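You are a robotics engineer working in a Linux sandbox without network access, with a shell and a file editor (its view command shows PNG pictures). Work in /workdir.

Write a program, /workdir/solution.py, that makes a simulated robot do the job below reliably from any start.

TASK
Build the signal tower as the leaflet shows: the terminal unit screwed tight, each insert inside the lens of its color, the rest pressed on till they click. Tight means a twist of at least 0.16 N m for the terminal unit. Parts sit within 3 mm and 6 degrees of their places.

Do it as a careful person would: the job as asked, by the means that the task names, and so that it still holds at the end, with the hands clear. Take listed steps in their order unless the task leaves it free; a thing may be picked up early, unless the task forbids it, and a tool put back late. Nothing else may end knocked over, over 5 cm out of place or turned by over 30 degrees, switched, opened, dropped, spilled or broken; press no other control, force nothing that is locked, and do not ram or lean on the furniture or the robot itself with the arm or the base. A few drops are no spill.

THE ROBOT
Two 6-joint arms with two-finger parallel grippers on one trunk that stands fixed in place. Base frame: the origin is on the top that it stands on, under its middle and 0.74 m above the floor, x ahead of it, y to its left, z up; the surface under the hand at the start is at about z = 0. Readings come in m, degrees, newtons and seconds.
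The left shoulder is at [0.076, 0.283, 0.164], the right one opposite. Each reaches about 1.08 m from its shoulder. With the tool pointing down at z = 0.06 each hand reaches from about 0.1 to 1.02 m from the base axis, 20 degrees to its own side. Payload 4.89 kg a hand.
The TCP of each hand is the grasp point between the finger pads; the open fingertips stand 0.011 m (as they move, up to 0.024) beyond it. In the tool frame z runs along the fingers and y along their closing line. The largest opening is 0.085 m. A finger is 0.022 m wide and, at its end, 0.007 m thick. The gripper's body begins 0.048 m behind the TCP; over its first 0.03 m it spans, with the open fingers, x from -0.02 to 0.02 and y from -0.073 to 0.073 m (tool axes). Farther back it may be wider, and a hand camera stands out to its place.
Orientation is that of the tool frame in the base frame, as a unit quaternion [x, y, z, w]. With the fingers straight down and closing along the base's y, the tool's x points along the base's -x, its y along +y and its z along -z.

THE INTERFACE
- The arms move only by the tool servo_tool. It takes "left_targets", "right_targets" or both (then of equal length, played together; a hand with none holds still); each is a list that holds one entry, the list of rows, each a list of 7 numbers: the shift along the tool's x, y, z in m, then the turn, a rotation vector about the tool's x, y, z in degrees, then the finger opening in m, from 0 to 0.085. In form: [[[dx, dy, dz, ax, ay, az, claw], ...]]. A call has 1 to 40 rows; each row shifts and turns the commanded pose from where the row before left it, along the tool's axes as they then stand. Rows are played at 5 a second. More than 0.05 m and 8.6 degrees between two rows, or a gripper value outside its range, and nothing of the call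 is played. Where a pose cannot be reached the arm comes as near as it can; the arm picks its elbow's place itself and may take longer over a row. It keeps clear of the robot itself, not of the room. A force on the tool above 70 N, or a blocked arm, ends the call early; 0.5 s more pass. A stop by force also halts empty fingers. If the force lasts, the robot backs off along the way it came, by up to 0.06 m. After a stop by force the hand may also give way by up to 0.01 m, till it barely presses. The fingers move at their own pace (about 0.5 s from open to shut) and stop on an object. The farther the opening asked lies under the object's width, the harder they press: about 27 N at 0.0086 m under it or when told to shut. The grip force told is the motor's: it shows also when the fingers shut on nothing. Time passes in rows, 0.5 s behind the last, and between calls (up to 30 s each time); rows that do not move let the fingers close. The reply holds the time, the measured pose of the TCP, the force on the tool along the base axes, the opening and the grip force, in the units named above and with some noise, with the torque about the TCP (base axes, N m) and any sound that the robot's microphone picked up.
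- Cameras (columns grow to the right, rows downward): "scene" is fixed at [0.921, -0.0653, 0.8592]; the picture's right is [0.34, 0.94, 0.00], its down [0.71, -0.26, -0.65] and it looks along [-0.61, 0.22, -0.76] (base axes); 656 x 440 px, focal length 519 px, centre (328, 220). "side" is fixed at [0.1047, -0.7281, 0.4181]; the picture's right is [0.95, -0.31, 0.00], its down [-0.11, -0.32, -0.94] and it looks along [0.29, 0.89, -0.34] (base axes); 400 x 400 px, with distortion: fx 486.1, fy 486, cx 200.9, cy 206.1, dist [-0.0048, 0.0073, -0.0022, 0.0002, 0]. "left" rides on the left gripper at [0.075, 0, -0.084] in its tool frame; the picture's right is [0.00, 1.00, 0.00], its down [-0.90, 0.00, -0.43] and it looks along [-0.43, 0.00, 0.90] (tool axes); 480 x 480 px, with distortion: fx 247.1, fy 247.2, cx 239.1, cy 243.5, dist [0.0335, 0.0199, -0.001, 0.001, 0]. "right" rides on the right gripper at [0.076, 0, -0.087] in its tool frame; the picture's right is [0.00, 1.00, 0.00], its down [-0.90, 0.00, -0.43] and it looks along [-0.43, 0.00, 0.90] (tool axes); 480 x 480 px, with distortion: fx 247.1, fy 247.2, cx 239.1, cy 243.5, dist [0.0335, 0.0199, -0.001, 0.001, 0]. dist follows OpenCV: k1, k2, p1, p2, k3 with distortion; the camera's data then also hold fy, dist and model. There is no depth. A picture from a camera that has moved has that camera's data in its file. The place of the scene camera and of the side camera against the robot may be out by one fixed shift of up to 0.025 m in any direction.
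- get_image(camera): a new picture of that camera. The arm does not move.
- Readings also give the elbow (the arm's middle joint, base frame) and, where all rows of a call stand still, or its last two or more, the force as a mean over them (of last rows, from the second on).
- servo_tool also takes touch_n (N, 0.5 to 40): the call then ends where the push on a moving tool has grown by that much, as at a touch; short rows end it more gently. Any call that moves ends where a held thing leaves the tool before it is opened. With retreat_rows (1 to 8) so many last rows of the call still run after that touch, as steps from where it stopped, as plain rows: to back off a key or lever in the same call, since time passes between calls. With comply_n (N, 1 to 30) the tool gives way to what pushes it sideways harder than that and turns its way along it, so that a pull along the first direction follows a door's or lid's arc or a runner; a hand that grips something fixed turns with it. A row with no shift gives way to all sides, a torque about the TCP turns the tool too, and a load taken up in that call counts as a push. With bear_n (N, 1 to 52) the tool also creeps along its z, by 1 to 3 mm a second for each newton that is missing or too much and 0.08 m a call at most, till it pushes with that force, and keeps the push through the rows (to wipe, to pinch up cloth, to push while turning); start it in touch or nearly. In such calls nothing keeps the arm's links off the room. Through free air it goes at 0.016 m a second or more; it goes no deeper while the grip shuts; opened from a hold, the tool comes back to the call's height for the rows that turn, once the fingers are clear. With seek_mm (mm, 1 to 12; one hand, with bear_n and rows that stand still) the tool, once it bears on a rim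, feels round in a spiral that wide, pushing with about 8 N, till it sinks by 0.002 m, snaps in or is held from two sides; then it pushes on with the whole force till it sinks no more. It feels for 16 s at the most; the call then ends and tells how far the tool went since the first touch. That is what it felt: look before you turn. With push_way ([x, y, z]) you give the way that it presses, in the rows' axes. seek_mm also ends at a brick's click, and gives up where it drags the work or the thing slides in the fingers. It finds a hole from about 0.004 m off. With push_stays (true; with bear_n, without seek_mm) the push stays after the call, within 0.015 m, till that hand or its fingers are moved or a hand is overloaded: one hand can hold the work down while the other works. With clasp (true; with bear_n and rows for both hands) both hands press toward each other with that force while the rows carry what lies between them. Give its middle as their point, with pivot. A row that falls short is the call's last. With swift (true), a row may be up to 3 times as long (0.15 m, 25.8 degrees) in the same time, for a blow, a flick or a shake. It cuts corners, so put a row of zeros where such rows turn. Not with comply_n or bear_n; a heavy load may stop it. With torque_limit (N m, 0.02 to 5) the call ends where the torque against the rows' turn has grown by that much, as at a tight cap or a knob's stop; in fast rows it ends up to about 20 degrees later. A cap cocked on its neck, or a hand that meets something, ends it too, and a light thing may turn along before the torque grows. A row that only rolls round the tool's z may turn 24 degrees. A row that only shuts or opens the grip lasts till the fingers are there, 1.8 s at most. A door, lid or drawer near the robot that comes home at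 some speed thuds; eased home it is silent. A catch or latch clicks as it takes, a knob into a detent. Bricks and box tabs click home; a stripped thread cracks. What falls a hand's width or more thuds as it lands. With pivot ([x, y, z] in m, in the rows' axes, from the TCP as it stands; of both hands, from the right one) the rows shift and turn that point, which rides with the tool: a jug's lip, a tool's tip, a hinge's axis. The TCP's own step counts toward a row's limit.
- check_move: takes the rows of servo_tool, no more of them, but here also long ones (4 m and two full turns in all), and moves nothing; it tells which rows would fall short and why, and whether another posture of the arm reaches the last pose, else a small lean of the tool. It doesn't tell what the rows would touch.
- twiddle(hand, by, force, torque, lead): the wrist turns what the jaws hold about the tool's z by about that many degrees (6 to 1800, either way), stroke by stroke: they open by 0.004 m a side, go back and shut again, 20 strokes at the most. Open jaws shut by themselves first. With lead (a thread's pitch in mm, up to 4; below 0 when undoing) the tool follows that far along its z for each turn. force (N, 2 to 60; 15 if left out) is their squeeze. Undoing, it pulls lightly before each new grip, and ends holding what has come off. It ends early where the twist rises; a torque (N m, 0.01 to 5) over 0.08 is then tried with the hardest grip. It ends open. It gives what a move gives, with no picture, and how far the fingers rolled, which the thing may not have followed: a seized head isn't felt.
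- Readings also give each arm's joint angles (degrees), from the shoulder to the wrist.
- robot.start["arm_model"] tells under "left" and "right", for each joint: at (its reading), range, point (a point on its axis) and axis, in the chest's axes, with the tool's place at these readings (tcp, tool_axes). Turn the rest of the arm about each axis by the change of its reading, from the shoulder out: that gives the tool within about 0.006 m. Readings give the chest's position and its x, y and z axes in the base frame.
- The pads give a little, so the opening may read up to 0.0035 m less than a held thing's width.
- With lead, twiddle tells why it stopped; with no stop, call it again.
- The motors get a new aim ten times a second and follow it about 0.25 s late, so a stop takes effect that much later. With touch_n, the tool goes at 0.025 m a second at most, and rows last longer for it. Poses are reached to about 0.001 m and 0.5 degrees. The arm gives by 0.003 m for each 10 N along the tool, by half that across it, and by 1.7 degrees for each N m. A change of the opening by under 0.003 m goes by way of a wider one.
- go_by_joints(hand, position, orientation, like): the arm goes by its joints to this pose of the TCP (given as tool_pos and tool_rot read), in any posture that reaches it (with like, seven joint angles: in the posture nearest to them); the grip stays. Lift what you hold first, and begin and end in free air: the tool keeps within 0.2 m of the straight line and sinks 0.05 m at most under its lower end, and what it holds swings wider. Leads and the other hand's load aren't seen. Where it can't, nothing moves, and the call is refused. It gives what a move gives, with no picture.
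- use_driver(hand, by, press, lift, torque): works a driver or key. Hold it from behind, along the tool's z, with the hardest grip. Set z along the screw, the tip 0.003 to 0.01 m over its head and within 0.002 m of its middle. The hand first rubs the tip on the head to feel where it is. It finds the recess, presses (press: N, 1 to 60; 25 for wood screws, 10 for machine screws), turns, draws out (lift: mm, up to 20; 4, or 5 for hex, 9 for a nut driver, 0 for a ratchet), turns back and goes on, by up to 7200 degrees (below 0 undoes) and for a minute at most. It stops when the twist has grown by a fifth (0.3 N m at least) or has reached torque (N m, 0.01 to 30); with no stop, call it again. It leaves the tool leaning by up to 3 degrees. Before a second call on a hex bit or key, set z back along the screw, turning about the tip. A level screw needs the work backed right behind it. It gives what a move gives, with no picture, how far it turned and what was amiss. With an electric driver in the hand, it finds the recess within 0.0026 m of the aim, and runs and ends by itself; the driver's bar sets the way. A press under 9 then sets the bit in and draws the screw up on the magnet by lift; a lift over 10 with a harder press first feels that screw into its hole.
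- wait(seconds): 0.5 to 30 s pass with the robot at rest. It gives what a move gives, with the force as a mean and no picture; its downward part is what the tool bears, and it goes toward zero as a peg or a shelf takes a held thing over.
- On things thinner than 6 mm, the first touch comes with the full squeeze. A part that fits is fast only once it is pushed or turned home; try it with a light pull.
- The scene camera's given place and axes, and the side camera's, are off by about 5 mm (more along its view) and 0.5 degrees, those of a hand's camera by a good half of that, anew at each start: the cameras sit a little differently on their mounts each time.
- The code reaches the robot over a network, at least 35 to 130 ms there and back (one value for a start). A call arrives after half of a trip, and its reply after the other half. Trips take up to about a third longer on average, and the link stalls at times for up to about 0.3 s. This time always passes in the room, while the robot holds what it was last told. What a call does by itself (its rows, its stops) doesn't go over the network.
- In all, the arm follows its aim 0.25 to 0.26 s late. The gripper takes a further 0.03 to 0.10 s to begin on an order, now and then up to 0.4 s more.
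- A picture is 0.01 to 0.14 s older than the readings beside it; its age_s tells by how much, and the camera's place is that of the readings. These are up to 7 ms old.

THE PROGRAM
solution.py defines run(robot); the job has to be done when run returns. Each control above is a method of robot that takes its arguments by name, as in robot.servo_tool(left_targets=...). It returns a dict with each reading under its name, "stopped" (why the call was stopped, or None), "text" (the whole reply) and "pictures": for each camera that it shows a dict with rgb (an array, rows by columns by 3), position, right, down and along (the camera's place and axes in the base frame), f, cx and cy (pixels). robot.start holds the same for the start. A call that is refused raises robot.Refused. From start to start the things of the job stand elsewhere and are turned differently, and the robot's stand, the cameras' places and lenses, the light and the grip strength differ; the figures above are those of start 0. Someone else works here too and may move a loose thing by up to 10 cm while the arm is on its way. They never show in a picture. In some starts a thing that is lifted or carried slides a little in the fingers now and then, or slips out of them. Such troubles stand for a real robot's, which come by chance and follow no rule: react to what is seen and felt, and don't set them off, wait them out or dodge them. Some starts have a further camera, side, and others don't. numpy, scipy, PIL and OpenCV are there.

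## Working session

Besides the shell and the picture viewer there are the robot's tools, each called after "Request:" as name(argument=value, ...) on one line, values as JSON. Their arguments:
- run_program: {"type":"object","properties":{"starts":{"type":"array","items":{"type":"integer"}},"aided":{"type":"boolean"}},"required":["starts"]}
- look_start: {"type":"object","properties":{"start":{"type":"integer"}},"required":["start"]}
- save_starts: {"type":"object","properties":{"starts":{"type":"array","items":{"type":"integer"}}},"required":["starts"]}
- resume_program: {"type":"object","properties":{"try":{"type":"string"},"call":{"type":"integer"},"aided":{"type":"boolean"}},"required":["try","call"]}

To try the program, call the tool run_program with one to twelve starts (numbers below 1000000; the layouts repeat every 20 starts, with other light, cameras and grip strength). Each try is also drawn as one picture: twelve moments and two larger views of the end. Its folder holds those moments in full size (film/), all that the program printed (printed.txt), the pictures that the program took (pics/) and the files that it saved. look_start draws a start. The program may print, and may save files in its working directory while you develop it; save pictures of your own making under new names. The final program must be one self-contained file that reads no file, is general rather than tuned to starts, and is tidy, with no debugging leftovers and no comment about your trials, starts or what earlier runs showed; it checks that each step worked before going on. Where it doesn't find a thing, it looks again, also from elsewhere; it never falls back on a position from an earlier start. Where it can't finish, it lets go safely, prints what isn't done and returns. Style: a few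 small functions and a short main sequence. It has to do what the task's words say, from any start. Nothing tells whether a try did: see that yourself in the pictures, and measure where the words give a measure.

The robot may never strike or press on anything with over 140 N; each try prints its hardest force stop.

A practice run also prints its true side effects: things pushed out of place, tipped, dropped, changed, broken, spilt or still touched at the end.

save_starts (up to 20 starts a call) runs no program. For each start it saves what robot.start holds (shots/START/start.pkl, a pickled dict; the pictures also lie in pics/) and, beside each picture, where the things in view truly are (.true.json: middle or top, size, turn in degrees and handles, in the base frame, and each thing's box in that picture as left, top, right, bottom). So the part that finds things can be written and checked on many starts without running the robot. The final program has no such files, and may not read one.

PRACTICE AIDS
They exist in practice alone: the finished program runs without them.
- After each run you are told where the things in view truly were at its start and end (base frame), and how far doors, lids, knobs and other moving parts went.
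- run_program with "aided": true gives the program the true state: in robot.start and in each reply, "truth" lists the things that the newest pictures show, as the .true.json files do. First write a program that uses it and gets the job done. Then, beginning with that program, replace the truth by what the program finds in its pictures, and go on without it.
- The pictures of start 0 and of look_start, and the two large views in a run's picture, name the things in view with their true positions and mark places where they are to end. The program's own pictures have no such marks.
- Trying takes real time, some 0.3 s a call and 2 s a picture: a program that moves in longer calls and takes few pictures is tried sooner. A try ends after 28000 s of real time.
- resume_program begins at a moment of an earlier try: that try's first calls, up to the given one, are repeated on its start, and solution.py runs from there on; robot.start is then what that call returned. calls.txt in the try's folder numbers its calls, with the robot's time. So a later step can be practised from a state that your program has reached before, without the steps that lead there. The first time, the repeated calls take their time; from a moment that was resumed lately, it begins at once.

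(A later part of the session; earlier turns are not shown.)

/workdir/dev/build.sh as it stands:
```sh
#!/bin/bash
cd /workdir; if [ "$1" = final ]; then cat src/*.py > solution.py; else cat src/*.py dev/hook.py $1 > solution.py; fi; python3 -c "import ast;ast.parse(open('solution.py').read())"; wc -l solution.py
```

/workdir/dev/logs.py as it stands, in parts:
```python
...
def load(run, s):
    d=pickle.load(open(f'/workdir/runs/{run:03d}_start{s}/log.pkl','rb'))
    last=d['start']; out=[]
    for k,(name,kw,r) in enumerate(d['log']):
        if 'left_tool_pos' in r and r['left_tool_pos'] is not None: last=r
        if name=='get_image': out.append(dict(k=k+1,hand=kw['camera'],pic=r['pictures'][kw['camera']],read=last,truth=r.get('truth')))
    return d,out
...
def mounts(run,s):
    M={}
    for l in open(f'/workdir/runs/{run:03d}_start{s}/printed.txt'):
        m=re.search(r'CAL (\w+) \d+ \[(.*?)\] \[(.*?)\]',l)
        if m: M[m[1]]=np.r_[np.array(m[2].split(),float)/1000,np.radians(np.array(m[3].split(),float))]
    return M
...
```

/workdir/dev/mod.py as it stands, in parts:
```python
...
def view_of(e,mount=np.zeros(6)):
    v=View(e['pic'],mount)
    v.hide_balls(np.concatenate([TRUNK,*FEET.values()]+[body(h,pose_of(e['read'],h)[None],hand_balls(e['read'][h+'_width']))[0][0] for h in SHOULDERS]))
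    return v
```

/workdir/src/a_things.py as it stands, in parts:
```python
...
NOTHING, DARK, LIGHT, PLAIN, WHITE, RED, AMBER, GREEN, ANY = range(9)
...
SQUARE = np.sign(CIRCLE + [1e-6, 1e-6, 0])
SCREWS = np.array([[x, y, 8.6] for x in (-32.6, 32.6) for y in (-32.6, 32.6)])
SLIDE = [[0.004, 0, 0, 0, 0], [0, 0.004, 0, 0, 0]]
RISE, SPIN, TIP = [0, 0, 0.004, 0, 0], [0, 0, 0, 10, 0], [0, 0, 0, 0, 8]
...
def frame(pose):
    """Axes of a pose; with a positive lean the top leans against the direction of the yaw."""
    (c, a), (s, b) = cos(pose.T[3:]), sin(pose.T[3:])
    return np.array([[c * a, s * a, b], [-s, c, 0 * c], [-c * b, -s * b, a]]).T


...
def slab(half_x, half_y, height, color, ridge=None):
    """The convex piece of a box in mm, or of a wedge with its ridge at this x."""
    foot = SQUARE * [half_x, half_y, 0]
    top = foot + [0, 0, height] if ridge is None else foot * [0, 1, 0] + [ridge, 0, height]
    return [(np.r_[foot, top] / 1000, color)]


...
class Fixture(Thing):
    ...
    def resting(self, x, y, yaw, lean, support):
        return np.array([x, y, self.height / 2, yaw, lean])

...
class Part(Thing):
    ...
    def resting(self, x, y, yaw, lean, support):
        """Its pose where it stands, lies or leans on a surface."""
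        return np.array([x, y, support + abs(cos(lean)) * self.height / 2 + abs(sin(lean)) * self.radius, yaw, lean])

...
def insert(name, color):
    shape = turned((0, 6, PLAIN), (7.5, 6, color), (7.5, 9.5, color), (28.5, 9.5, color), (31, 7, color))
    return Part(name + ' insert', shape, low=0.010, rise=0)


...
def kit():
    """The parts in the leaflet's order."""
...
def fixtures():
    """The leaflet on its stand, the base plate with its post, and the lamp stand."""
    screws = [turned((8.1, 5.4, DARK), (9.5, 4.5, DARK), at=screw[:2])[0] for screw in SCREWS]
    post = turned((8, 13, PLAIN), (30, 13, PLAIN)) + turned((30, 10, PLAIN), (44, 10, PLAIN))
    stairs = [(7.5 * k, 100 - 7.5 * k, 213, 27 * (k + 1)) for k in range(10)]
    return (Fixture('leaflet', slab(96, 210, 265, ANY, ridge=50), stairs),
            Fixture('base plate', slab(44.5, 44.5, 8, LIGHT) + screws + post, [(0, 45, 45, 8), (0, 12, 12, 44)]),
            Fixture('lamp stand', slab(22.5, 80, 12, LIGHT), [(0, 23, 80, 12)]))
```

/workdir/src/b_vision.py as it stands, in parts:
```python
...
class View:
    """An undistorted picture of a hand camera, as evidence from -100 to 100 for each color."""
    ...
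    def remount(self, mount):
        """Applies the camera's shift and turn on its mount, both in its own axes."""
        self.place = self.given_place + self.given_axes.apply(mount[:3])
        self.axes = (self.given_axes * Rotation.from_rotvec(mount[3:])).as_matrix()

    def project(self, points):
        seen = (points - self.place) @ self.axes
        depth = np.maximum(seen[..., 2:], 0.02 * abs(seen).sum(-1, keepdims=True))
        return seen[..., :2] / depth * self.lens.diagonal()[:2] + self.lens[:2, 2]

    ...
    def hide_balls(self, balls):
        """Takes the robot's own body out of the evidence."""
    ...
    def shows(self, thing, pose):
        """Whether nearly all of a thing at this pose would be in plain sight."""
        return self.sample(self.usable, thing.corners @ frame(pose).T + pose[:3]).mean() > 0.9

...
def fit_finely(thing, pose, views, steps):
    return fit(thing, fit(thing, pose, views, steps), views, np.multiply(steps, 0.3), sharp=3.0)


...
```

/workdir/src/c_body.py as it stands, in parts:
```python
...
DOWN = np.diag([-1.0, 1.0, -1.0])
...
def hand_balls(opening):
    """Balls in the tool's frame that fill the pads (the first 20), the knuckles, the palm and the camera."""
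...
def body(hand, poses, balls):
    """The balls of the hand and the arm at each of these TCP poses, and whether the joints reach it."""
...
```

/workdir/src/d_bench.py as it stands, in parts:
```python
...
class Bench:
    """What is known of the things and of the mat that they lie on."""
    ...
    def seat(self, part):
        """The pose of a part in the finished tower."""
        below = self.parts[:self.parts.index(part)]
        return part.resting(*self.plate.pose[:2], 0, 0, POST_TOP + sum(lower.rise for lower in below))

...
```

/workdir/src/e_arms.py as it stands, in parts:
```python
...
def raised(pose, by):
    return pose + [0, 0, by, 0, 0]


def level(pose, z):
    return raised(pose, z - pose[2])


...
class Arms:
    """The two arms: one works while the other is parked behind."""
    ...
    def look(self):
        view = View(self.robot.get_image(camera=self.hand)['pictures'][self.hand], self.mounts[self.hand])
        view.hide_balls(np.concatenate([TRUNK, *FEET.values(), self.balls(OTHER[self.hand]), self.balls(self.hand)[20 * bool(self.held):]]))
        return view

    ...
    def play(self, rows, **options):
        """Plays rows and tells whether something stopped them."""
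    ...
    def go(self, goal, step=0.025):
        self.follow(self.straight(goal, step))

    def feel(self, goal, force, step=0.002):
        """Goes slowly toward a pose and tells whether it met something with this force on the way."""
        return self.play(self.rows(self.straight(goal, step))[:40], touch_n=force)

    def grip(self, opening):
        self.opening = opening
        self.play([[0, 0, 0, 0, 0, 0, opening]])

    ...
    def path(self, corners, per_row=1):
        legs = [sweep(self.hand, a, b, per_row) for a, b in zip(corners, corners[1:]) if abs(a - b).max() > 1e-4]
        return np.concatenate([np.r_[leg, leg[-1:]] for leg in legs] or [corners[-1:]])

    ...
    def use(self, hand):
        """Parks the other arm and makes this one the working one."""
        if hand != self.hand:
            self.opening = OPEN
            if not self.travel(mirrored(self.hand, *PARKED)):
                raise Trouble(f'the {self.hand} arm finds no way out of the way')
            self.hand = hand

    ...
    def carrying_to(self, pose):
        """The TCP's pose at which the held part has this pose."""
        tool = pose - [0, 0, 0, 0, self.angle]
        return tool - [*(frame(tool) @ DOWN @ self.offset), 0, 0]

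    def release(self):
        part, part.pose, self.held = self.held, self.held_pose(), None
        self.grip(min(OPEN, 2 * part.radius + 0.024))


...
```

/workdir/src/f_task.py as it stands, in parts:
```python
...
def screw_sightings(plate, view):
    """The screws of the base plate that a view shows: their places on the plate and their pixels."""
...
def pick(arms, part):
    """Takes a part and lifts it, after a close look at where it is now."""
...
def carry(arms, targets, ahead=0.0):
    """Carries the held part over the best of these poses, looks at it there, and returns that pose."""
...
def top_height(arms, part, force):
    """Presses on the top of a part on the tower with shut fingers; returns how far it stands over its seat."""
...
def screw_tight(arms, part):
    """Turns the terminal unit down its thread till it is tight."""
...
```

```bash
cd /workdir && python3 - <<'EOF'
p='src/a_things.py'; s=open(p).read()
s=s.replace("SCREWS = np.array([[x, y, 8.6] for x in (-32.6, 32.6) for y in (-32.6, 32.6)])","SCREWS = np.array([[x, y, 9.0] for x in (-33, 33) for y in (-33, 33)])")
s=s.replace("slab(44.5, 44.5, 8, LIGHT)","slab(45, 45, 8, LIGHT)")
open(p,'w').write(s)
EOF
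cat > tmp/recal.py <<'EOF'
import sys; sys.path.insert(0,'dev')
from mod import *; from logs import *
C=pickle.load(open('tmp/close.pkl','rb'))
for s in range(10):
    d,P=load(15,s); M=mounts(15,s); S=steps(15,s)
    stand=[t for t in d['log'][-1][2]['truth'] if 'term' in t['name']] or [t for t in d['log'][-5][2]['truth'] if 'term' in t['name']]
    plate=fixtures()[1]; plate.pose=np.r_[np.round(stand[0]['centre'][:2],2),0.022,0,0]
    for h in ('left','right'):
        vs=[view_of(e,M[h]) for e in P if e['k']<=S[0][0] and e['hand']==h]
        sg=[x for v in vs if v.shows(plate,plate.pose) for x in screw_sightings(plate,v)]
        def misses(x):
            for v in vs: v.remount(x[:6])
            axes=frame(np.array([0,0,0,x[8],0]))
            return np.r_[np.ravel([v.project(axes@p+[*x[6:8],0])-px for v,p,px in sg]),30*x[:6]]
        b=optimize.least_squares(misses,np.r_[M[h],plate.pose[[0,1,3]]],loss='soft_l1',f_scale=0.3,x_scale='jac')
        for o in C:
            if o['s']==s and o['hand']==h: o['mount']=b.x[:6]
pickle.dump(C,open('tmp/close.pkl','wb'))
EOF
python3 tmp/recal.py
cat > tmp/t9.py <<'EOF'
import sys; sys.path.insert(0,'dev')
from mod import *; import pickle, collections
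np.set_printoptions(suppress=True,linewidth=200,precision=1)
C=pickle.load(open('tmp/close.pkl','rb')); K={p.name:p for p in kit()}
R=collections.defaultdict(list); rng=np.random.default_rng(0)
for o in C:
    part=K[o['name']]; v=View(o['pic'],o['mount']); tool=o['tool']; kind=o['name'].split()[-1]
    B=body(o['hand'],tool[None],hand_balls(o['w']))[0][0]; v.hide_balls(B[20*o['held']:])
    axes=frame(tool)@DOWN; H=frame(tool*[1,1,1,1,0])
    if not o['held']:
        p=fit_finely(part,o['pose']+np.r_[rng.normal(0,0.001,2),0,0,0],[v],SLIDE); R[kind,'bench'].append((p-o['pose'])[:3]@H*1000); continue
    pose=o['pose'].copy(); pose[:3]-=((pose-tool)[:3]@axes[:,1])*axes[:,1]
    st=[[*(0.004*axes@w),0,0] for w in ([0.75,0,0.65],[-1.3,0,1.5])]
    start=raised(pose,0.003*rng.random())
    for tag,steps in (('1',[RISE]),('2',st),('3',st+[TIP])):
        p=fit_finely(part,start,[v],steps); R[kind,tag].append(np.r_[(p-pose)[:3]@H*1000,p[4]])
for k in sorted(R): a=np.array(R[k]); print(k,len(a),'mean',a.mean(0),'sd',a.std(0),'max',abs(a).max(0))
EOF
python3 tmp/t9.py
```

```text
('buzzer', '1') 10 mean [ 0.   0.  -1.3  0. ] sd [0.  0.  0.9 0. ] max [0.  0.  3.3 0. ]
('buzzer', '2') 10 mean [-8.7  0.  -1.1  0. ] sd [23.1  0.   1.7  0. ] max [77.9  0.   5.6  0. ]
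('buzzer', '3') 10 mean [-8.1  0.  -2.2  0.6] sd [22.8  0.   3.9  6.6] max [76.5  0.  13.8 18.4]
('buzzer', 'bench') 10 mean [-1.2  0.2  0. ] sd [0.4 0.4 0. ] max [1.6 0.9 0. ]
('cap', '1') 10 mean [0.  0.  0.2 0. ] sd [0.  0.  3.9 0. ] max [ 0.   0.  11.6  0. ]
('cap', '2') 10 mean [-11.8   0.   12.7   0. ] sd [24.9  0.  24.6  0. ] max [82.3  0.  66.6  0. ]
('cap', '3') 10 mean [-12.7   0.   11.9  22.4] sd [23.6  0.  18.8 18.3] max [81.3  0.  51.3 41.5]
('cap', 'bench') 10 mean [-0.5  0.1  0. ] sd [0.4 0.4 0. ] max [1.  0.8 0. ]
('insert', '1') 62 mean [0. 0. 1. 0.] sd [0.  0.  1.5 0. ] max [0.  0.  4.1 0. ]
('insert', '2') 62 mean [ 1.4  0.  -0.5  0. ] sd [3.5 0.  4.6 0. ] max [11.5  0.  13.2  0. ]
('insert', '3') 62 mean [0.1 0.  1.1 9.3] sd [2.7 0.  2.6 7.4] max [10.4  0.   7.  30.2]
('insert', 'bench') 44 mean [ 0.3 -0.5  0. ] sd [0.5 3.4 0. ] max [ 1.2 22.5  0. ]
('lens', '1') 32 mean [0.  0.  0.9 0. ] sd [0. 0. 1. 0.] max [0.  0.  2.5 0. ]
('lens', '2') 32 mean [ 0.4  0.  -0.   0. ] sd [0.9 0.  1.5 0. ] max [2.2 0.  3.2 0. ]
('lens', '3') 32 mean [ 0.8 -0.  -1.4 -2.2] sd [0.4 0.  0.6 0.8] max [1.4 0.  2.1 3.4]
('lens', 'bench') 34 mean [0.2 0.1 0. ] sd [0.4 0.4 0. ] max [1.2 1.  0. ]
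('unit', '1') 14 mean [ 0.   0.  -0.5  0. ] sd [0.  0.  0.8 0. ] max [0.  0.  1.8 0. ]
('unit', '2') 14 mean [ 0.4 -0.  -1.1  0. ] sd [0.6 0.  0.9 0. ] max [1.4 0.  1.9 0. ]
('unit', '3') 14 mean [ 0.6 -0.  -1.4 -3.5] sd [1.6 0.  1.5 3.4] max [ 4.1  0.   3.5 13.6]
('unit', 'bench') 13 mean [-0.1  0.3  0. ] sd [0.3 0.4 0. ] max [0.7 1.  0. ]
```

```bash
cd /workdir && cat > dev/exp2.py <<'EOF'
def run(robot):
    np.set_printoptions(suppress=True, linewidth=200, precision=1)
    bench = Bench(); arms = Arms(robot, bench); arms.hand = 'right'
    def say(tag):
        r = arms.reply
        print(tag, np.round(arms.pose()*[1000,1000,1000,1,1],1), r['right_ft_force'], r['right_width'], [l[:200] for l in r['text'].split('\n') if not l.startswith(('t:','left','right','chest'))], [t['centre'][2] for t in r['truth'] if t['name'] in ('top cap','buzzer')])
    print({k: v for k, v in robot.start.items() if k not in ('pictures', 'truth', 'text', 'arm_model')})
    arms.opening = 0.077
    home = np.array([0.26, -0.05, 0.252, 45, 0])
    arms.go(raised(home, 0.04)); arms.go(home, 0.004); arms.go(home); say('at')
    arms.grip(0.0); say('grip')
    for k in range(10):
        arms.play([[0, 0, -0.0005, 0, 0, 0, 0]] * 2); say('pull')
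    arms.go(raised(home, 0.012), 0.002); say('up')
    for k in range(18):
        arms.play([[0, 0, 0.0005, 0, 0, 0, 0]] * 2); say('push')
    for k in range(14):
        arms.play([[0, 0, -0.0005, 0, 0, 0, 0]] * 2); say('pull')
EOF
dev/build.sh dev/exp2.py
```

```text
1073 solution.py
```

Request:
resume_program(try="015_start2", call=286, aided=true)

```text
start 2: the program ran to its end; ended at 598 s after 47 calls; force stops 0; side effects: st top is still touched; picture: runs/017_start2/film.png
truly, at the start (base frame, m): led insert middle [0.412, 0.259, 0.016], turned 92.0 degrees; led insert middle [0.229, 0.345, 0.016], turned -141.0 degrees; led insert middle [0.248, 0.048, 0.016], turned -134.0 degrees; terminal unit middle [0.389, -0.01, 0.022], turned 57.0 degrees; lens module middle [0.399, -0.314, 0.026], turned -89.0 degrees; lens module middle [0.158, -0.124, 0.026], turned -55.0 degrees; lens module middle [0.163, -0.229, 0.026], turned 68.0 degrees; buzzer middle [0.067, 0.225, 0.019], turned 80.0 degrees; top cap middle [0.316, -0.269, 0.01], turned -89.0 degrees; leaflet middle [0.582, 0.124, 0.133], turned -96.0 degrees
truly, at the end (base frame, m): led insert middle [0.26, -0.05, 0.082], turned 76.0 degrees; led insert middle [0.26, -0.05, 0.126], turned -165.0 degrees; led insert middle [0.261, -0.045, 0.171], turned -162.0 degrees; terminal unit middle [0.26, -0.05, 0.052], turned 28.0 degrees; lens module middle [0.26, -0.05, 0.092], turned -44.0 degrees; lens module middle [0.26, -0.049, 0.136], turned -55.0 degrees; lens module middle [0.259, -0.049, 0.18], turned 84.0 degrees; buzzer middle [0.259, -0.049, 0.217], turned 51.0 degrees; top cap middle [0.255, -0.053, 0.249], turned -43.0 degrees; lamp stand middle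 [0.33, 0.24, 0.006], turned -90.0 degrees; leaflet middle [0.582, 0.124, 0.133], turned -96.0 degrees
0, -1.2, -0.4] 0.0545 [] [0.217, 0.253]
push [259.9 -49.9 263.1  44.9  -0.1] [-0.1, -0.2, -1.4] 0.0545 [] [0.217, 0.252]
push [259.8 -49.8 261.6  44.9  -0.1] [-0.2, -0.3, -0.1] 0.0545 [] [0.217, 0.251]
push [259.9 -50.1 260.7  44.9  -0.1] [0.7, 0.0, 0.0] 0.0545 [] [0.217, 0.25]
push [259.8 -50.2 259.5  44.9  -0.1] [0.3, 0.3, -0.5] 0.0545 [] [0.217, 0.249]
push [259.9 -49.9 258.7  44.9  -0.1] [0.1, 0.4, 1.0] 0.0545 [] [0.217, 0.247]
push [260.  -50.  257.4  44.9  -0.1] [-0.5, -1.1, 0.1] 0.0545 [] [0.217, 0.246]
push [259.8 -50.1 256.5  44.9  -0.1] [-1.0, 0.2, 0.3] 0.0545 [] [0.217, 0.245]
push [259.8 -49.8 255.5  44.9  -0.1] [-0.7, 0.4, 0.1] 0.0545 [] [0.217, 0.244]
push [259.6 -48.9 254.3  44.9  -0.1] [-0.5, -0.6, -1.0] 0.0545 [] [0.217, 0.243]
push [259.7 -49.1 253.6  44.9  -0.1] [1.2, 0.1, 1.6] 0.0545 [] [0.217, 0.242]
push [259.8 -49.2 253.4  45.   -0.1] [1.0, -0.7, 2.2] 0.0545 [] [0.217, 0.242]
push [260.1 -49.4 252.7  45.   -0.1] [0.4, -1.8, 4.1] 0.0545 [] [0.217, 0.242]
push [260.3 -49.1 252.5  44.9  -0.2] [0.7, -2.5, 5.8] 0.0545 [] [0.217, 0.242]
push [260.  -49.6 252.4  44.9   0. ] [1.5, -1.3, 8.0] 0.0545 [] [0.217, 0.241]
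push [259.8 -49.3 252.3  44.9   0. ] [1.8, -2.9, 10.0] 0.0545 [] [0.217, 0.241]
push [260.5 -49.5 252.2  44.9  -0.1] [0.5, -1.9, 13.4] 0.0545 [] [0.217, 0.241]
push [260.4 -49.8 252.3  44.9  -0. ] [1.2, -2.3, 15.3] 0.0545 [] [0.217, 0.241]
pull [260.3 -50.  252.3  45.    0.1] [0.8, -1.7, 12.4] 0.0545 [] [0.217, 0.241]
pull [260.7 -49.4 252.4  44.9  -0.1] [1.3, -2.4, 11.4] 0.0545 [] [0.217, 0.241]
pull [260.9 -49.6 252.4  45.   -0.3] [0.3, -2.6, 9.0] 0.0545 [] [0.217, 0.241]
pull [260.5 -49.3 252.5  44.9  -0.1] [1.1, -1.8, 5.1] 0.0545 [] [0.217, 0.241]
pull [260.1 -49.2 252.6  44.9  -0.3] [1.4, -0.4, 4.1] 0.0545 [] [0.217, 0.242]
pull [260.1 -49.3 252.7  44.9  -0.3] [0.4, -0.8, 0.1] 0.0545 [] [0.217, 0.242]
pull [259.7 -48.7 253.2  45.   -0.2] [-0.1, -0.9, 1.5] 0.0545 [] [0.217, 0.242]
pull [259.7 -49.  254.2  44.9  -0.1] [0.3, -0.2, -0.7] 0.0545 [] [0.217, 0.243]
pull [259.9 -50.  255.5  44.9  -0.1] [0.5, 0.1, 0.0] 0.0545 [] [0.217, 0.245]
pull [260.  -49.9 256.4  44.9  -0.1] [0.5, 0.2, -0.3] 0.0545 [] [0.217, 0.246]
pull [260.  -49.6 257.4  44.9  -0.1] [0.1, -0.1, -0.5] 0.0545 [] [0.217, 0.246]
pull [259.9 -49.9 258.5  44.9  -0.1] [-1.0, -0.1, 0.2] 0.0545 [] [0.217, 0.247]
pull [259.7 -49.  259.2  44.9  -0.1] [0.1, -0.3, 0.4] 0.0545 [] [0.217, 0.248]
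pull [259.6 -48.7 260.5  44.9  -0.2] [-0.1, 0.4, 0.0] 0.0545 [] [0.217, 0.249]
```

```bash
cd /workdir && ls runs | tail -3; tail -5 runs/015_start2/calls.txt | cut -c1-200; cut -c1-700 runs/017*/printed.txt
```

```text
015_start9
016_start1
017_start2
284 548.0 s servo_tool
285 551.7 s servo_tool
286 552.8 s servo_tool
287 553.0 s check_move
288 555.9 s servo_tool
{'stopped': None, 't': 548.3, 'left_tool_pos': [-0.2493, 0.638, 0.3792], 'left_tool_rot': [0.954, -0.301, -0.001, 0.002], 'left_ft_force': [0.4, -0.2, -0.5], 'left_wrist_torque': [0.03, 0.01, 0.03], 'left_width': 0.0855, 'left_finger_force': 0.1, 'left_joint angles': [-165.4, -18.4, 0.0, 100.6, 82.2, 90.3, -20.3], 'left_elbow': [0.1928, 0.3929, 0.5689], 'right_tool_pos': [0.2613, -0.0522, 0.3063], 'right_tool_rot': [-0.392, 0.92, 0.008, 0.002], 'right_ft_force': [0.0, -0.1, 0.3], 'right_wrist_torque': [-0.02, -0.03, 0.0], 'right_width': 0.0, 'right_finger_force': 36.4, 'right_joint angles': [42.2, -13.2, 0.0, 107.7, 95.0, 89.2, -4.0], 'right_elbow': [-0.0195, -0.4801, 0.5766], "right joints 
at [259.7 -49.5 252.3  45.    0.3] [0.7, -0.6, -0.6] 0.0777 [] [0.217, 0.241]
grip [259.9 -49.8 252.8  44.9   0.4] [-0.8, 0.0, 0.1] 0.0545 [] [0.217, 0.242]
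pull [259.9 -49.8 252.8  44.9   0.4] [0.4, -0.8, -0.6] 0.0545 [] [0.217, 0.242]
pull [259.8 -49.8 254.2  44.9   0.4] [-0.4, 0.6, 0.2] 0.0545 [] [0.217, 0.243]
pull [258.6 -50.1 255.3  44.9   0.4] [-0.8, -0.5, 0.1] 0.0545 [] [0.217, 0.244]
pull [259.8 -49.9 256.4  44.9   0.4] [0.9, 0.3, 0.0] 0.0545 [] [0.217, 0.245]
pull [259.7 -48.8 257.4  44.9   0.4] [-0.1, -0.2, 1.0] 0.0545 [] [0.217, 0.246]
pull [259.5 -48.8 258.3  44.9   0.4] [-0.1, 0.0, 0.0] 0.0545 [] [0.217, 0.247]
pull [259.3 -48.8 259.6  44.9   0.4] [0.8, 0.8, 0.1] 0.0545 [] [0.217, 0.248]
pull [259.9 -49.8 260.2  44.9   0.4] [0.1, -0.7, -0.2] 0.0545 [] [0.217, 0.249]
pull [259.8 -50.1 261.6  44.9   0.4] [0.1, -0.1, -1.0] 0.0545 [] [0.217, 0.25]
pull [259.9 -50.1 261.5  44.9   0.4] [0.4, 0.0, -0.4] 0.0545 [] [0.217, 0.25]
up [259.5 -49.8 264.3  44.9  -0.2] [-0.1, -0.6, -0.5] 0.0545 [] [0.217, 0.253]
push [259.6 -49.8 264.2  44.9  -0.1] [0.0, -1.2, -0.4] 0.0545 [] [0.217, 0.253]
push [259.9 -49.9 263.1  44.9  -0.1] [-0.1, -0.2, -1.4] 0.0545 [] [0.217, 0.252]
push [259.8 -49.8 261.6  44.9  -0.1] [-0.2, -0.3, -0.1] 0.0545 [] [0.217, 0.251]
push [259.9 -50.1 260.7  44.9  -0.1] [0.7, 0.0, 0.0] 0.0545 [] [0.217, 0.25]
push [259.8 -50.2 259.5  44.9  -0.1] [0.3, 0.3, -0.5] 0.0545 [] [0.217, 0.249]
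push [259.9 -49.9 258.7  44.9  -0.1] [0.1, 0.4, 1.0] 0.0545 [] [0.217, 0.247]
push [260.  -50.  257.4  44.9  -0.1] [-0.5, -1.1, 0.1] 0.0545 [] [0.217, 0.246]
push [259.8 -50.1 256.5  44.9  -0.1] [-1.0, 0.2, 0.3] 0.0545 [] [0.217, 0.245]
push [259.8 -49.8 255.5  44.9  -0.1] [-0.7, 0.4, 0.1] 0.0545 [] [0.217, 0.244]
push [259.6 -48.9 254.3  44.9  -0.1] [-0.5, -0.6, -1.0] 0.0545 [] [0.217, 0.243]
push [259.7 -49.1 253.6  44.9  -0.1] [1.2, 0.1, 1.6] 0.0545 [] [0.217, 0.242]
push [259.8 -49.2 253.4  45.   -0.1] [1.0, -0.7, 2.2] 0.0545 [] [0.217, 0.242]
push [260.1 -49.4 252.7  45.   -0.1] [0.4, -1.8, 4.1] 0.0545 [] [0.217, 0.242]
push [260.3 -49.1 252.5  44.9  -0.2] [0.7, -2.5, 5.8] 0.0545 [] [0.217, 0.242]
push [260.  -49.6 252.4  44.9   0. ] [1.5, -1.3, 8.0] 0.0545 [] [0.217, 0.241]
push [259.8 -49.3 252.3  44.9   0. ] [1.8, -2.9, 10.0] 0.0545 [] [0.217, 0.241]
push [260.5 -49.5 252.2  44.9  -0.1] [0.5, -1.9, 13.4] 0.0545 [] [0.217, 0.241]
push [260.4 -49.8 252.3  44.9  -0. ] [1.2, -2.3, 15.3] 0.0545 [] [0.217, 0.241]
pull [260.3 -50.  252.3  45.    0.1] [0.8, -1.7, 12.4] 0.0545 [] [0.217, 0.241]
pull [260.7 -49.4 252.4  44.9  -0.1] [1.3, -2.4, 11.4] 0.0545 [] [0.217, 0.241]
pull [260.9 -49.6 252.4  45.   -0.3] [0.3, -2.6, 9.0] 0.0545 [] [0.217, 0.241]
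pull [260.5 -49.3 252.5  44.9  -0.1] [1.1, -1.8, 5.1] 0.0545 [] [0.217, 0.241]
pull [260.1 -49.2 252.6  44.9  -0.3] [1.4, -0.4, 4.1] 0.0545 [] [0.217, 0.242]
pull [260.1 -49.3 252.7  44.9  -0.3] [0.4, -0.8, 0.1] 0.0545 [] [0.217, 0.242]
pull [259.7 -48.7 253.2  45.   -0.2] [-0.1, -0.9, 1.5] 0.0545 [] [0.217, 0.242]
pull [259.7 -49.  254.2  44.9  -0.1] [0.3, -0.2, -0.7] 0.0545 [] [0.217, 0.243]
pull [259.9 -50.  255.5  44.9  -0.1] [0.5, 0.1, 0.0] 0.0545 [] [0.217, 0.245]
pull [260.  -49.9 256.4  44.9  -0.1] [0.5, 0.2, -0.3] 0.0545 [] [0.217, 0.246]
pull [260.  -49.6 257.4  44.9  -0.1] [0.1, -0.1, -0.5] 0.0545 [] [0.217, 0.246]
pull [259.9 -49.9 258.5  44.9  -0.1] [-1.0, -0.1, 0.2] 0.0545 [] [0.217, 0.247]
pull [259.7 -49.  259.2  44.9  -0.1] [0.1, -0.3, 0.4] 0.0545 [] [0.217, 0.248]
pull [259.6 -48.7 260.5  44.9  -0.2] [-0.1, 0.4, 0.0] 0.0545 [] [0.217, 0.249]
```

```bash
cd /workdir && cat > dev/exp3.py <<'EOF'
def run(robot):
    np.set_printoptions(suppress=True, linewidth=200, precision=1)
    bench = Bench(); arms = Arms(robot, bench)
    out = open('out.txt', 'w')
    bench.mat = np.array([-0.1, -0.7]), np.array([0.79, 0.7])
    bench.leaflet.pose = np.array([0.569, 0.498, 0.133, 12, 0]); bench.plate.pose = np.array([0.31, 0.15, 0.022, 0, 0]); bench.stand.pose = np.array([0.38, 0.44, 0.006, 0, 0])
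    for part, xy in zip(bench.parts, [(0.137, 0.122), (0.435, 0.139), (0.434, -0.265), (0.392, 0.283), (0.338, -0.165), (0.345, 0.268), (0.412, 0.212), (0.265, 0.322), (0.323, 0.027)]):
        part.pose = part.resting(*xy, 0, 0, 0)
    def say(tag, part):
        r = arms.reply; h = arms.hand; p = arms.pose()
        t = min((t for t in r['truth'] if t['name'].split()[-1] == part.name.split()[-1].replace('lens', 'module')), key=lambda t: np.linalg.norm(t['centre'] - p[:3]))
        print(tag, 't', r['t'], np.round(p*[1000,1000,1000,1,1],1), r[h+'_ft_force'], r[h+'_width'], [l[:260] for l in r['text'].split('\n') if not l.startswith(('t:','left','right','chest'))], np.round((t['centre'] - bench.seat(part)[:3])*1000, 1), t['tilt'], file=out, flush=True)
    def line_up(goal):
        arms.go(raised(goal, 0.008)); arms.go(goal, 0.0015); arms.go(goal)
    def seek(force, mm=6):
        arms.play([[0, 0, 0, 0, 0, 0, arms.opening]] * 2, bear_n=force, seek_mm=mm)
    arms.go(level(arms.pose(), 0.4)); arms.use('right')
    for part in bench.parts[:3]:
        pick(arms, part)
        target = carry(arms, [bench.seat(part) + [0, 0, 0, yaw, 0] for yaw in range(0, 360, 15)])
        arms.look()
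        pose = arms.carrying_to(target)
        force = 16 if 'lens' in part.name else 8
        for off in ((0.0045, 0), (0, -0.0035), (0.002, 0.001), (0, 0)):
            p = pose + [*off, 0, 0, 0]
            line_up(raised(p, 0.02)); arms.feel(raised(p, -0.006), 6); say(f'{part.name} {off} feel', part)
            seek(force); say('   seek', part)
            if 'lens' in part.name:
                for k in range(14):
                    arms.play([[0, 0, -0.0005, 0, 0, 0, 0]] * 2); say('      pull', part)
                    if 'pop' in arms.reply['text']: break
                if off[0] == 0.002:
                    for k in range(16):
                        arms.play([[0, 0, 0.0005, 0, 0, 0, 0]] * 2); say('      push', part)
                        if 'snap' in arms.reply['text']: break
            if any(off): arms.go(raised(arms.pose(), 0.02), 0.004); say('   up', part)
        arms.release(); say('   released', part)
        if not bench.built: screw_tight(arms, part); say('   screwed', part)
        over = top_height(arms, part, 15 if part.rise else 4); say(f'   top {over:.4f}', part)
        part.pose = bench.seat(part); bench.built.append(part)
    print(open('out.txt').read()[-100:])
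EOF
dev/build.sh dev/exp3.py
```

```text
1096 solution.py
```

Request:
run_program(starts=[0,20], aided=true)

```text
start 0: the program ran to its end; ended at 336 s after 156 calls; force stops 0; side effects: none; picture: runs/018_start0/film.png
truly, at the start (base frame, m): led insert middle [0.435, 0.139, 0.016], turned 86.0 degrees; led insert middle [0.392, 0.283, 0.016], turned -23.0 degrees; led insert middle [0.345, 0.268, 0.016], turned -13.0 degrees; terminal unit middle [0.137, 0.122, 0.022], turned -35.0 degrees; lens module middle [0.434, -0.265, 0.026], turned -169.0 degrees; lens module middle [0.338, -0.165, 0.026], turned 75.0 degrees; lens module middle [0.412, 0.212, 0.026], turned 38.0 degrees; buzzer middle [0.265, 0.322, 0.019], turned -108.0 degrees; top cap middle [0.323, 0.027, 0.01], turned -7.0 degrees; leaflet middle [0.569, 0.498, 0.133], turned -78.0 degrees; lamp stand middle [0.38, 0.44, 0.006], turned -90.0 degrees
truly, at the end (base frame, m): led insert middle [0.31, 0.15, 0.082], turned 99.0 degrees; led insert middle [0.392, 0.283, 0.016], turned -23.0 degrees; led insert middle [0.345, 0.268, 0.016], turned -13.0 degrees; terminal unit middle [0.31, 0.15, 0.052], turned -17.0 degrees; lens module middle [0.31, 0.15, 0.092], turned -124.0 degrees; lens module middle [0.338, -0.165, 0.026], turned 75.0 degrees; lens module middle [0.412, 0.212, 0.026], turned 38.0 degrees; buzzer middle [0.265, 0.322, 0.019], turned -108.0 degrees; top cap middle [0.323, 0.027, 0.01], turned -7.0 degrees; lamp stand middle [0.38, 0.44, 0.006], turned -90.0 degrees; leaflet middle [0.569, 0.498, 0.133], turned -78.0 degrees
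[  0 t=0] hover terminal unit right
[  0 t=0]   hover -> right [ 0.1  0.1  0.  75.   0. ]
[  0 t=0]   fine terminal unit [136.9, 119.0, 21.5] moved [-0.1, -3.0, 0.0, 0.0, 0.0] q 0.65
[  0 t=0] top terminal unit right
[  0 t=0]   top -> right 0.0
[  0 t=0] hover green insert right
[  0 t=0]   hover -> right [ 0.4  0.1  0.  90.   0. ]
[  0 t=0]   fine green insert [436.3, 136.8, 15.5] moved [1.3, -2.2, 0.0, 0.0, 0.0] q 0.86
[  0 t=0] top green insert right
[  0 t=0]   top -> right -0.0001
[  0 t=0] hover green lens right
[  0 t=0]   hover -> right [ 0.4 -0.3  0.   0.   0. ]
[  0 t=0]   fine green lens [432.3, -267.2, 25.5] moved [-1.7, -2.2, 0.0, 0.0, 0.0] q 0.78
[  0 t=0] top green lens right
[  0 t=0]   top -> right 0.0008
.5] 1
   top 0.0008 t 335.6 [310.  148.8 170.9  44.9   0. ] [1.2, -0.3, 0.4] 0.0 [] [0.  0.  0.5] 1

start 20: the program ran to its end; ended at 334 s after 161 calls; force stops 0; side effects: none; picture: runs/018_start20/film.png
truly, at the start (base frame, m): led insert middle [0.435, 0.139, 0.016], turned 86.0 degrees; led insert middle [0.392, 0.283, 0.016], turned -23.0 degrees; led insert middle [0.345, 0.268, 0.016], turned -13.0 degrees; terminal unit middle [0.137, 0.122, 0.022], turned -35.0 degrees; lens module middle [0.434, -0.265, 0.026], turned -169.0 degrees; lens module middle [0.338, -0.165, 0.026], turned 75.0 degrees; lens module middle [0.412, 0.212, 0.026], turned 38.0 degrees; buzzer middle [0.265, 0.322, 0.019], turned -108.0 degrees; top cap middle [0.323, 0.027, 0.01], turned -7.0 degrees; leaflet middle [0.569, 0.498, 0.133], turned -78.0 degrees; lamp stand middle [0.38, 0.44, 0.006], turned -90.0 degrees
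truly, at the end (base frame, m): led insert middle [0.31, 0.15, 0.082], turned 94.0 degrees; led insert middle [0.392, 0.283, 0.016], turned -23.0 degrees; led insert middle [0.345, 0.268, 0.016], turned -13.0 degrees; terminal unit middle [0.31, 0.15, 0.052], turned -2.0 degrees; lens module middle [0.31, 0.15, 0.092], turned -124.0 degrees; lens module middle [0.338, -0.165, 0.026], turned 75.0 degrees; lens module middle [0.412, 0.212, 0.026], turned 38.0 degrees; buzzer middle [0.265, 0.322, 0.019], turned -108.0 degrees; top cap middle [0.323, 0.027, 0.01], turned -7.0 degrees; lamp stand middle [0.38, 0.44, 0.006], turned -90.0 degrees; leaflet middle [0.569, 0.498, 0.133], turned -78.0 degrees
[  0 t=0] hover terminal unit right
[  0 t=0]   hover -> right [ 0.1  0.1  0.  75.   0. ]
[  0 t=0]   find terminal unit [163.2, 61.6, 21.5]
[  0 t=0] hover terminal unit right
[  0 t=0]   hover -> right [ 0.2  0.1  0.  60.   0. ]
[  0 t=0]   fine terminal unit [162.5, 61.4, 21.5] moved [-0.8, -0.2, 0.0, 0.0, 0.0] q 0.71
[  0 t=0] top terminal unit right
[  0 t=0]   top -> right 0.0001
[  0 t=0] hover green insert right
[  0 t=0]   hover -> right [ 0.4  0.1  0.  90.   0. ]
[  0 t=0]   fine green insert [434.5, 137.1, 15.5] moved [-0.5, -1.9, 0.0, 0.0, 0.0] q 0.92
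[  0 t=0] top green insert right
[  0 t=0]   top -> right 0.0001
[  0 t=0] hover green lens right
[  0 t=0]   hover -> right [ 0.4 -0.3  0.   0.   0. ]
[  0 t=0]   fine green lens [432.6, -264.9, 25.5] moved [-1.4, 0.1, 0.0, 0.0, 0.0] q 0.85
[  0 t=0] top green lens right
[  0 t=0]   top -> right 0.0003
5] 2
   top 0.0003 t 334.3 [310.4 149.9 172.2  44.8   0.1] [0.0, -0.1, -0.4] 0.0 [] [0.  0.  0.5] 1
```

```bash
cd /workdir && sed "s/stopped in row \([0-9]*\) (right hand): the force on the tool changed by as much as was asked; the commanded pose now lies on the row's line, as far along as the tool got/TOUCH/" runs/018_start0/out.txt
```

```text
terminal unit (0.0045, 0) feel t 29.7 [313.9 151.4  72.1  90.2   0.3] [0.2, -0.3, 0.3] 0.0536 ["TOUCH"] [ 4.   3.  14.5] 1
   seek t 34.9 [310.  148.   64.2  90.2  -0.2] [0.3, -0.4, 0.4] 0.0536 ['the right tool went since the first touch: [-0.0039, -0.0034, -0.0077]', 'stopped in row 2 (right hand): it sank and bears again, or is held from two sides; the commanded pose is now the measured one'] [0.  0.  6.5] 0
   up t 36.7 [309.9 148.2  84.   90.2  -0.2] [0.2, 0.2, -0.7] 0.0536 [] [ 0.   0.  25.5] 0
terminal unit (0, -0.0035) feel t 42.4 [309.9 147.6  64.8  89.8   0.2] [-0.3, -0.1, 0.9] 0.0536 ["TOUCH"] [0.  0.  6.5] 0
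   seek t 47.7 [309.9 147.8  64.7  89.8  -0.3] [-0.2, -0.4, 1.3] 0.0536 ['the right tool went since the first touch: [-0.0001, 0.0002, 0.0]', 'stopped in row 2 (right hand): it sank and bears again, or is held from two sides; the commanded pose is now the measured one'] [0.  0.  6.5] 0
   up t 49.5 [309.9 147.7  84.8  89.8  -0.2] [0.2, -0.3, -0.6] 0.0536 [] [ 0.   0.  26.5] 0
terminal unit (0.002, 0.001) feel t 54.6 [312.1 151.6  72.4  90.4  -0.2] [-0.5, 0.3, 0.8] 0.0536 ["TOUCH"] [ 2.   4.  14.5] 0
   seek t 59.5 [310.  148.   64.7  90.3   0.1] [-0.7, -0.1, 1.1] 0.0536 ['the right tool went since the first touch: [-0.0019, -0.0036, -0.0079]', 'stopped in row 2 (right hand): it sank and bears again, or is held from two sides; the commanded pose is now the measured one'] [0.  0.  6.5] 0
   up t 61.3 [310.  148.   84.2  90.3   0.1] [0.9, -0.4, -1.7] 0.0536 [] [ 0.   0.  25.5] 0
terminal unit (0, 0) feel t 66.6 [309.9 149.6  70.7  89.8  -0.1] [-0.1, -1.0, -0.5] 0.0536 ["TOUCH"] [ 0.   2.  12.5] 0
   seek t 69.3 [310.  147.9  64.7  89.8   0.2] [-0.6, 0.5, 0.6] 0.0536 ['the right tool went since the first touch: [0.0001, -0.0018, -0.0056]', 'stopped in row 2 (right hand): it sank and bears again, or is held from two sides; the commanded pose is now the measured one'] [0.  0.  6.5] 0
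   released t 70.3 [310.  147.9  64.6  89.8   0.2] [-0.3, -0.3, -0.3] 0.0775 [] [0.  0.  6.5] 0
   screwed t 145.4 [309.8 149.9  59.4 -28.4   0.1] [-0.1, 0.2, -0.4] 0.0852 [] [0.  0.  0.5] 0
   top 0.0000 t 152.5 [310.6 149.1 127.5 -28.4  -0.4] [0.1, 0.4, -0.4] 0.0 [] [0.  0.  0.5] 0
green insert (0.0045, 0) feel t 174.3 [315.4 150.4 106.5 105.    0.2] [-0.5, -0.1, 0.8] 0.0186 ["TOUCH"] [5.  3.  7.5] 0
   seek t 180.5 [311.2 147.5  99.5 105.    0. ] [-0.3, 0.8, 0.7] 0.0186 ['the right tool went since the first touch: [-0.0042, -0.003, -0.0069]', 'stopped in row 2 (right hand): it sank and bears again, or is held from two sides; the commanded pose is now the measured one'] [1.  0.  0.5] 0
   up t 182.3 [311.3 147.4 119.  105.    0.1] [0.1, -0.7, 0.1] 0.0186 [] [ 1.   0.  19.5] 0
green insert (0, -0.0035) feel t 188.8 [310.3 147.   99.4 105.    0.4] [0.3, -0.4, 1.0] 0.0186 ["TOUCH"] [ 0.  -1.   0.5] 1
   seek t 194.4 [309.6 148.2  99.4 105.4  -0.5] [1.0, -0.5, 0.5] 0.0186 ['the right tool went since the first touch: [-0.0008, 0.0013, 0.0003]', 'stopped in row 2 (right hand): it sank and bears again, or is held from two sides; the commanded pose is now the measured one'] [-1.   0.   0.5] 1
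   up t 196.3 [309.4 148.2 118.9 105.4  -0.3] [0.1, 1.1, -0.2] 0.0186 [] [-1.   0.  19.5] 1
green insert (0.002, 0.001) feel t 202.2 [311.9 151.  106.3 104.6   0.2] [0.3, -0.4, 0.1] 0.0186 ["TOUCH"] [1.  3.  7.5] 0
   seek t 207.6 [310.9 148.3  99.3 105.2   0.1] [-0.8, -0.5, 0.9] 0.0186 ['the right tool went since the first touch: [-0.001, -0.0027, -0.0069]', 'stopped in row 2 (right hand): it sank and bears again, or is held from two sides; the commanded pose is now the measured one'] [0.  1.  0.5] 0
   up t 209.4 [310.7 148.1 118.9 105.1  -0.1] [-1.2, -0.1, -0.3] 0.0186 [] [ 0.   0.  19.5] 0
green insert (0, 0) feel t 215.3 [310.2 150.  105.9 105.    0.1] [-0.4, -0.6, 0.2] 0.0186 ["TOUCH"] [0.  2.  6.5] 0
   seek t 218.9 [310.6 148.2  99.5 104.9   0.3] [-0.1, 0.1, 0.7] 0.0186 ['the right tool went since the first touch: [0.0004, -0.0018, -0.0064]', 'stopped in row 2 (right hand): it sank and bears again, or is held from two sides; the commanded pose is now the measured one'] [0.  0.  0.5] 0
   released t 219.9 [310.6 148.1  99.4 104.9   0.2] [-0.4, 0.5, 0.3] 0.0436 [] [0.  0.  0.5] 0
   top -0.0001 t 226.6 [310.1 149.4 151.  105.   -0. ] [0.2, -0.1, -0.5] 0.0001 [] [0.  0.  0.5] 0
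green lens (0.0045, 0) feel t 250.1 [314.6 149.9 108.7  45.   -0.4] [0.2, 1.0, -0.1] 0.0529 ["TOUCH"] [6.  1.  6.5] 0
   seek t 256.7 [309.5 148.7 102.6  45.   -0.2] [0.3, -0.3, 0.5] 0.0529 ['the right tool went since the first touch: [-0.0055, -0.0013, -0.0061]', 'heard: snap', 'stopped in row 2 (right hand): it sank and bears again, or is held from two sides; the commanded pose is now the measured one'] [1.  0.  0.5] 2
      pull t 257.7 [309.4 148.6 102.6  45.   -0.1] [-0.2, 0.2, -2.4] 0.0529 [] [1.  0.  0.5] 2
      pull t 258.7 [309.5 148.6 102.6  45.   -0.1] [0.1, 0.3, -6.5] 0.0529 [] [1.  0.  0.5] 2
      pull t 259.7 [309.5 148.6 102.7  45.   -0.2] [0.1, 0.9, -9.7] 0.0529 [] [1.  0.  0.5] 2
      pull t 260.7 [309.3 148.6 103.6  45.   -0.2] [0.0, 0.5, -9.1] 0.0529 [] [1.  0.  1.5] 2
      pull t 261.7 [309.5 148.7 107.8  45.   -0.2] [0.3, -0.6, -0.9] 0.0529 ['heard: pop'] [1.  0.  6.5] 2
   up t 263.4 [309.2 148.5 127.2  45.   -0.2] [-0.3, 0.0, -0.3] 0.0529 [] [ 1.   0.  25.5] 2
green lens (0, -0.0035) feel t 269.6 [309.6 148.  106.1  45.   -0.2] [-1.7, 4.0, -0.9] 0.0531 ["TOUCH"] [1.  0.  4.5] 2
   seek t 275.4 [308.8 148.8 102.2  45.    0.1] [-1.3, 0.1, -0.5] 0.053 ['the right tool went since the first touch: [-0.0007, 0.0006, -0.0036]', 'heard: snap', 'stopped in row 2 (right hand): it sank and bears again, or is held from two sides; the commanded pose is now the measured one'] [0.  0.  0.5] 1
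      pull t 276.4 [308.8 148.7 102.2  45.    0.1] [-0.6, 0.6, -2.9] 0.053 [] [0.  0.  0.5] 1
      pull t 277.4 [308.8 148.7 102.2  45.    0.1] [-0.2, 1.0, -6.3] 0.053 [] [0.  0.  0.5] 1
      pull t 278.4 [308.9 148.7 102.3  45.    0. ] [0.5, -0.5, -9.5] 0.053 [] [0.  0.  0.5] 1
      pull t 279.4 [308.8 148.8 103.4  45.    0. ] [0.6, 0.8, -9.0] 0.053 [] [0.  0.  1.5] 1
      pull t 280.4 [308.9 148.8 107.4  45.    0.1] [-0.6, -1.1, -0.7] 0.053 ['heard: pop'] [0.  0.  5.5] 1
   up t 282.1 [308.7 148.5 127.3  45.    0.1] [0.2, 0.2, -0.4] 0.053 [] [ 0.   0.  25.5] 1
green lens (0.002, 0.001) feel t 287.9 [312.2 150.7 108.6  45.1   0.2] [0.9, 1.0, 0.1] 0.053 ["TOUCH"] [4.  2.  6.5] 1
   seek t 295.7 [309.2 148.7 102.5  45.    0.7] [0.3, 1.0, 2.5] 0.053 ['the right tool went since the first touch: [-0.003, -0.0021, -0.0059]', 'heard: snap', 'stopped in row 2 (right hand): it sank and bears again, or is held from two sides; the commanded pose is now the measured one'] [1.  0.  0.5] 2
      pull t 296.7 [309.2 148.7 102.5  45.    0.7] [0.1, 0.6, -3.3] 0.053 [] [1.  0.  0.5] 2
      pull t 297.7 [309.2 148.7 102.6  45.    0.7] [-1.0, 0.5, -6.1] 0.053 [] [1.  0.  0.5] 2
      pull t 298.7 [309.3 148.7 102.7  45.    0.6] [0.7, 0.3, -7.8] 0.053 [] [1.  0.  1.5] 2
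      pull t 299.7 [309.6 148.6 103.5  45.    0.6] [0.5, 0.9, -9.7] 0.053 [] [1.  0.  2.5] 2
      pull t 300.8 [309.6 148.8 108.2  45.    0.6] [-0.5, -0.3, -1.5] 0.053 ['heard: pop'] [1.  0.  6.5] 2
      push t 301.8 [309.6 148.8 107.6  45.    0.6] [0.2, -0.5, 2.6] 0.053 [] [1.  0.  5.5] 2
      push t 302.8 [309.6 148.4 106.6  45.    0.6] [-0.7, -0.5, 3.7] 0.053 [] [1.  0.  5.5] 2
      push t 303.8 [309.6 148.4 106.5  45.    0.6] [-0.3, -1.6, 5.0] 0.053 [] [1.  0.  4.5] 2
      push t 304.8 [309.7 148.7 106.1  45.    0.6] [-0.8, -1.1, 6.3] 0.053 [] [1.  0.  4.5] 2
      push t 305.8 [309.7 148.7 105.7  45.    0.6] [-0.2, -1.7, 7.4] 0.053 [] [1.  0.  3.5] 2
      push t 306.8 [309.5 148.8 105.   45.    0.6] [-0.9, -2.1, 9.0] 0.053 [] [1.  0.  3.5] 2
      push t 307.9 [309.6 148.9 104.8  45.    0.6] [-1.6, -2.1, 9.1] 0.053 [] [1.  0.  3.5] 2
      push t 308.9 [309.6 148.9 104.3  45.    0.6] [-1.6, -3.4, 11.3] 0.053 [] [1.  0.  2.5] 2
      push t 309.9 [309.5 148.7 102.4  45.    0.7] [-1.9, -1.9, 8.7] 0.053 ['heard: snap'] [1.  0.  0.5] 2
   up t 311.7 [309.  148.3 118.6  45.    0.6] [-0.2, 0.0, -0.1] 0.053 ['heard: pop'] [ 0.   0.  17.5] 2
green lens (0, 0) feel t 317.7 [309.5 149.2 106.6  45.   -0.2] [-0.1, -1.1, -0.6] 0.053 ["TOUCH"] [1.  1.  4.5] 3
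   seek t 322.8 [309.1 148.9 102.1  44.9   1.1] [-0.8, -0.8, 0.5] 0.053 ['the right tool went since the first touch: [-0.0006, -0.0011, -0.0042]', 'heard: snap', 'stopped in row 2 (right hand): it sank and bears again, or is held from two sides; the commanded pose is now the measured one'] [0.  0.  0.5] 1
      pull t 323.9 [309.1 148.9 102.1  44.9   1.1] [-0.3, -0.3, -2.3] 0.053 [] [0.  0.  0.5] 1
      pull t 324.9 [309.2 148.9 102.2  44.9   1.1] [-0.3, 0.0, -5.3] 0.053 [] [0.  0.  0.5] 1
      pull t 325.9 [309.2 148.9 102.3  44.9   1. ] [0.5, 0.1, -8.5] 0.053 [] [1.  0.  0.5] 1
      pull t 326.9 [309.1 148.7 103.2  44.9   1. ] [0.6, 0.9, -9.2] 0.053 [] [1.  0.  1.5] 1
      pull t 327.9 [309.4 148.6 107.3  44.9   1. ] [0.0, -0.4, -1.9] 0.053 ['heard: pop'] [1.  0.  5.5] 1
   released t 328.9 [309.4 148.7 106.8  44.9   1. ] [-0.1, 0.3, 0.3] 0.0771 [] [1.  0.  6.5] 1
   top 0.0008 t 335.6 [310.  148.8 170.9  44.9   0. ] [1.2, -0.3, 0.4] 0.0 [] [0.  0.  0.5] 1
```

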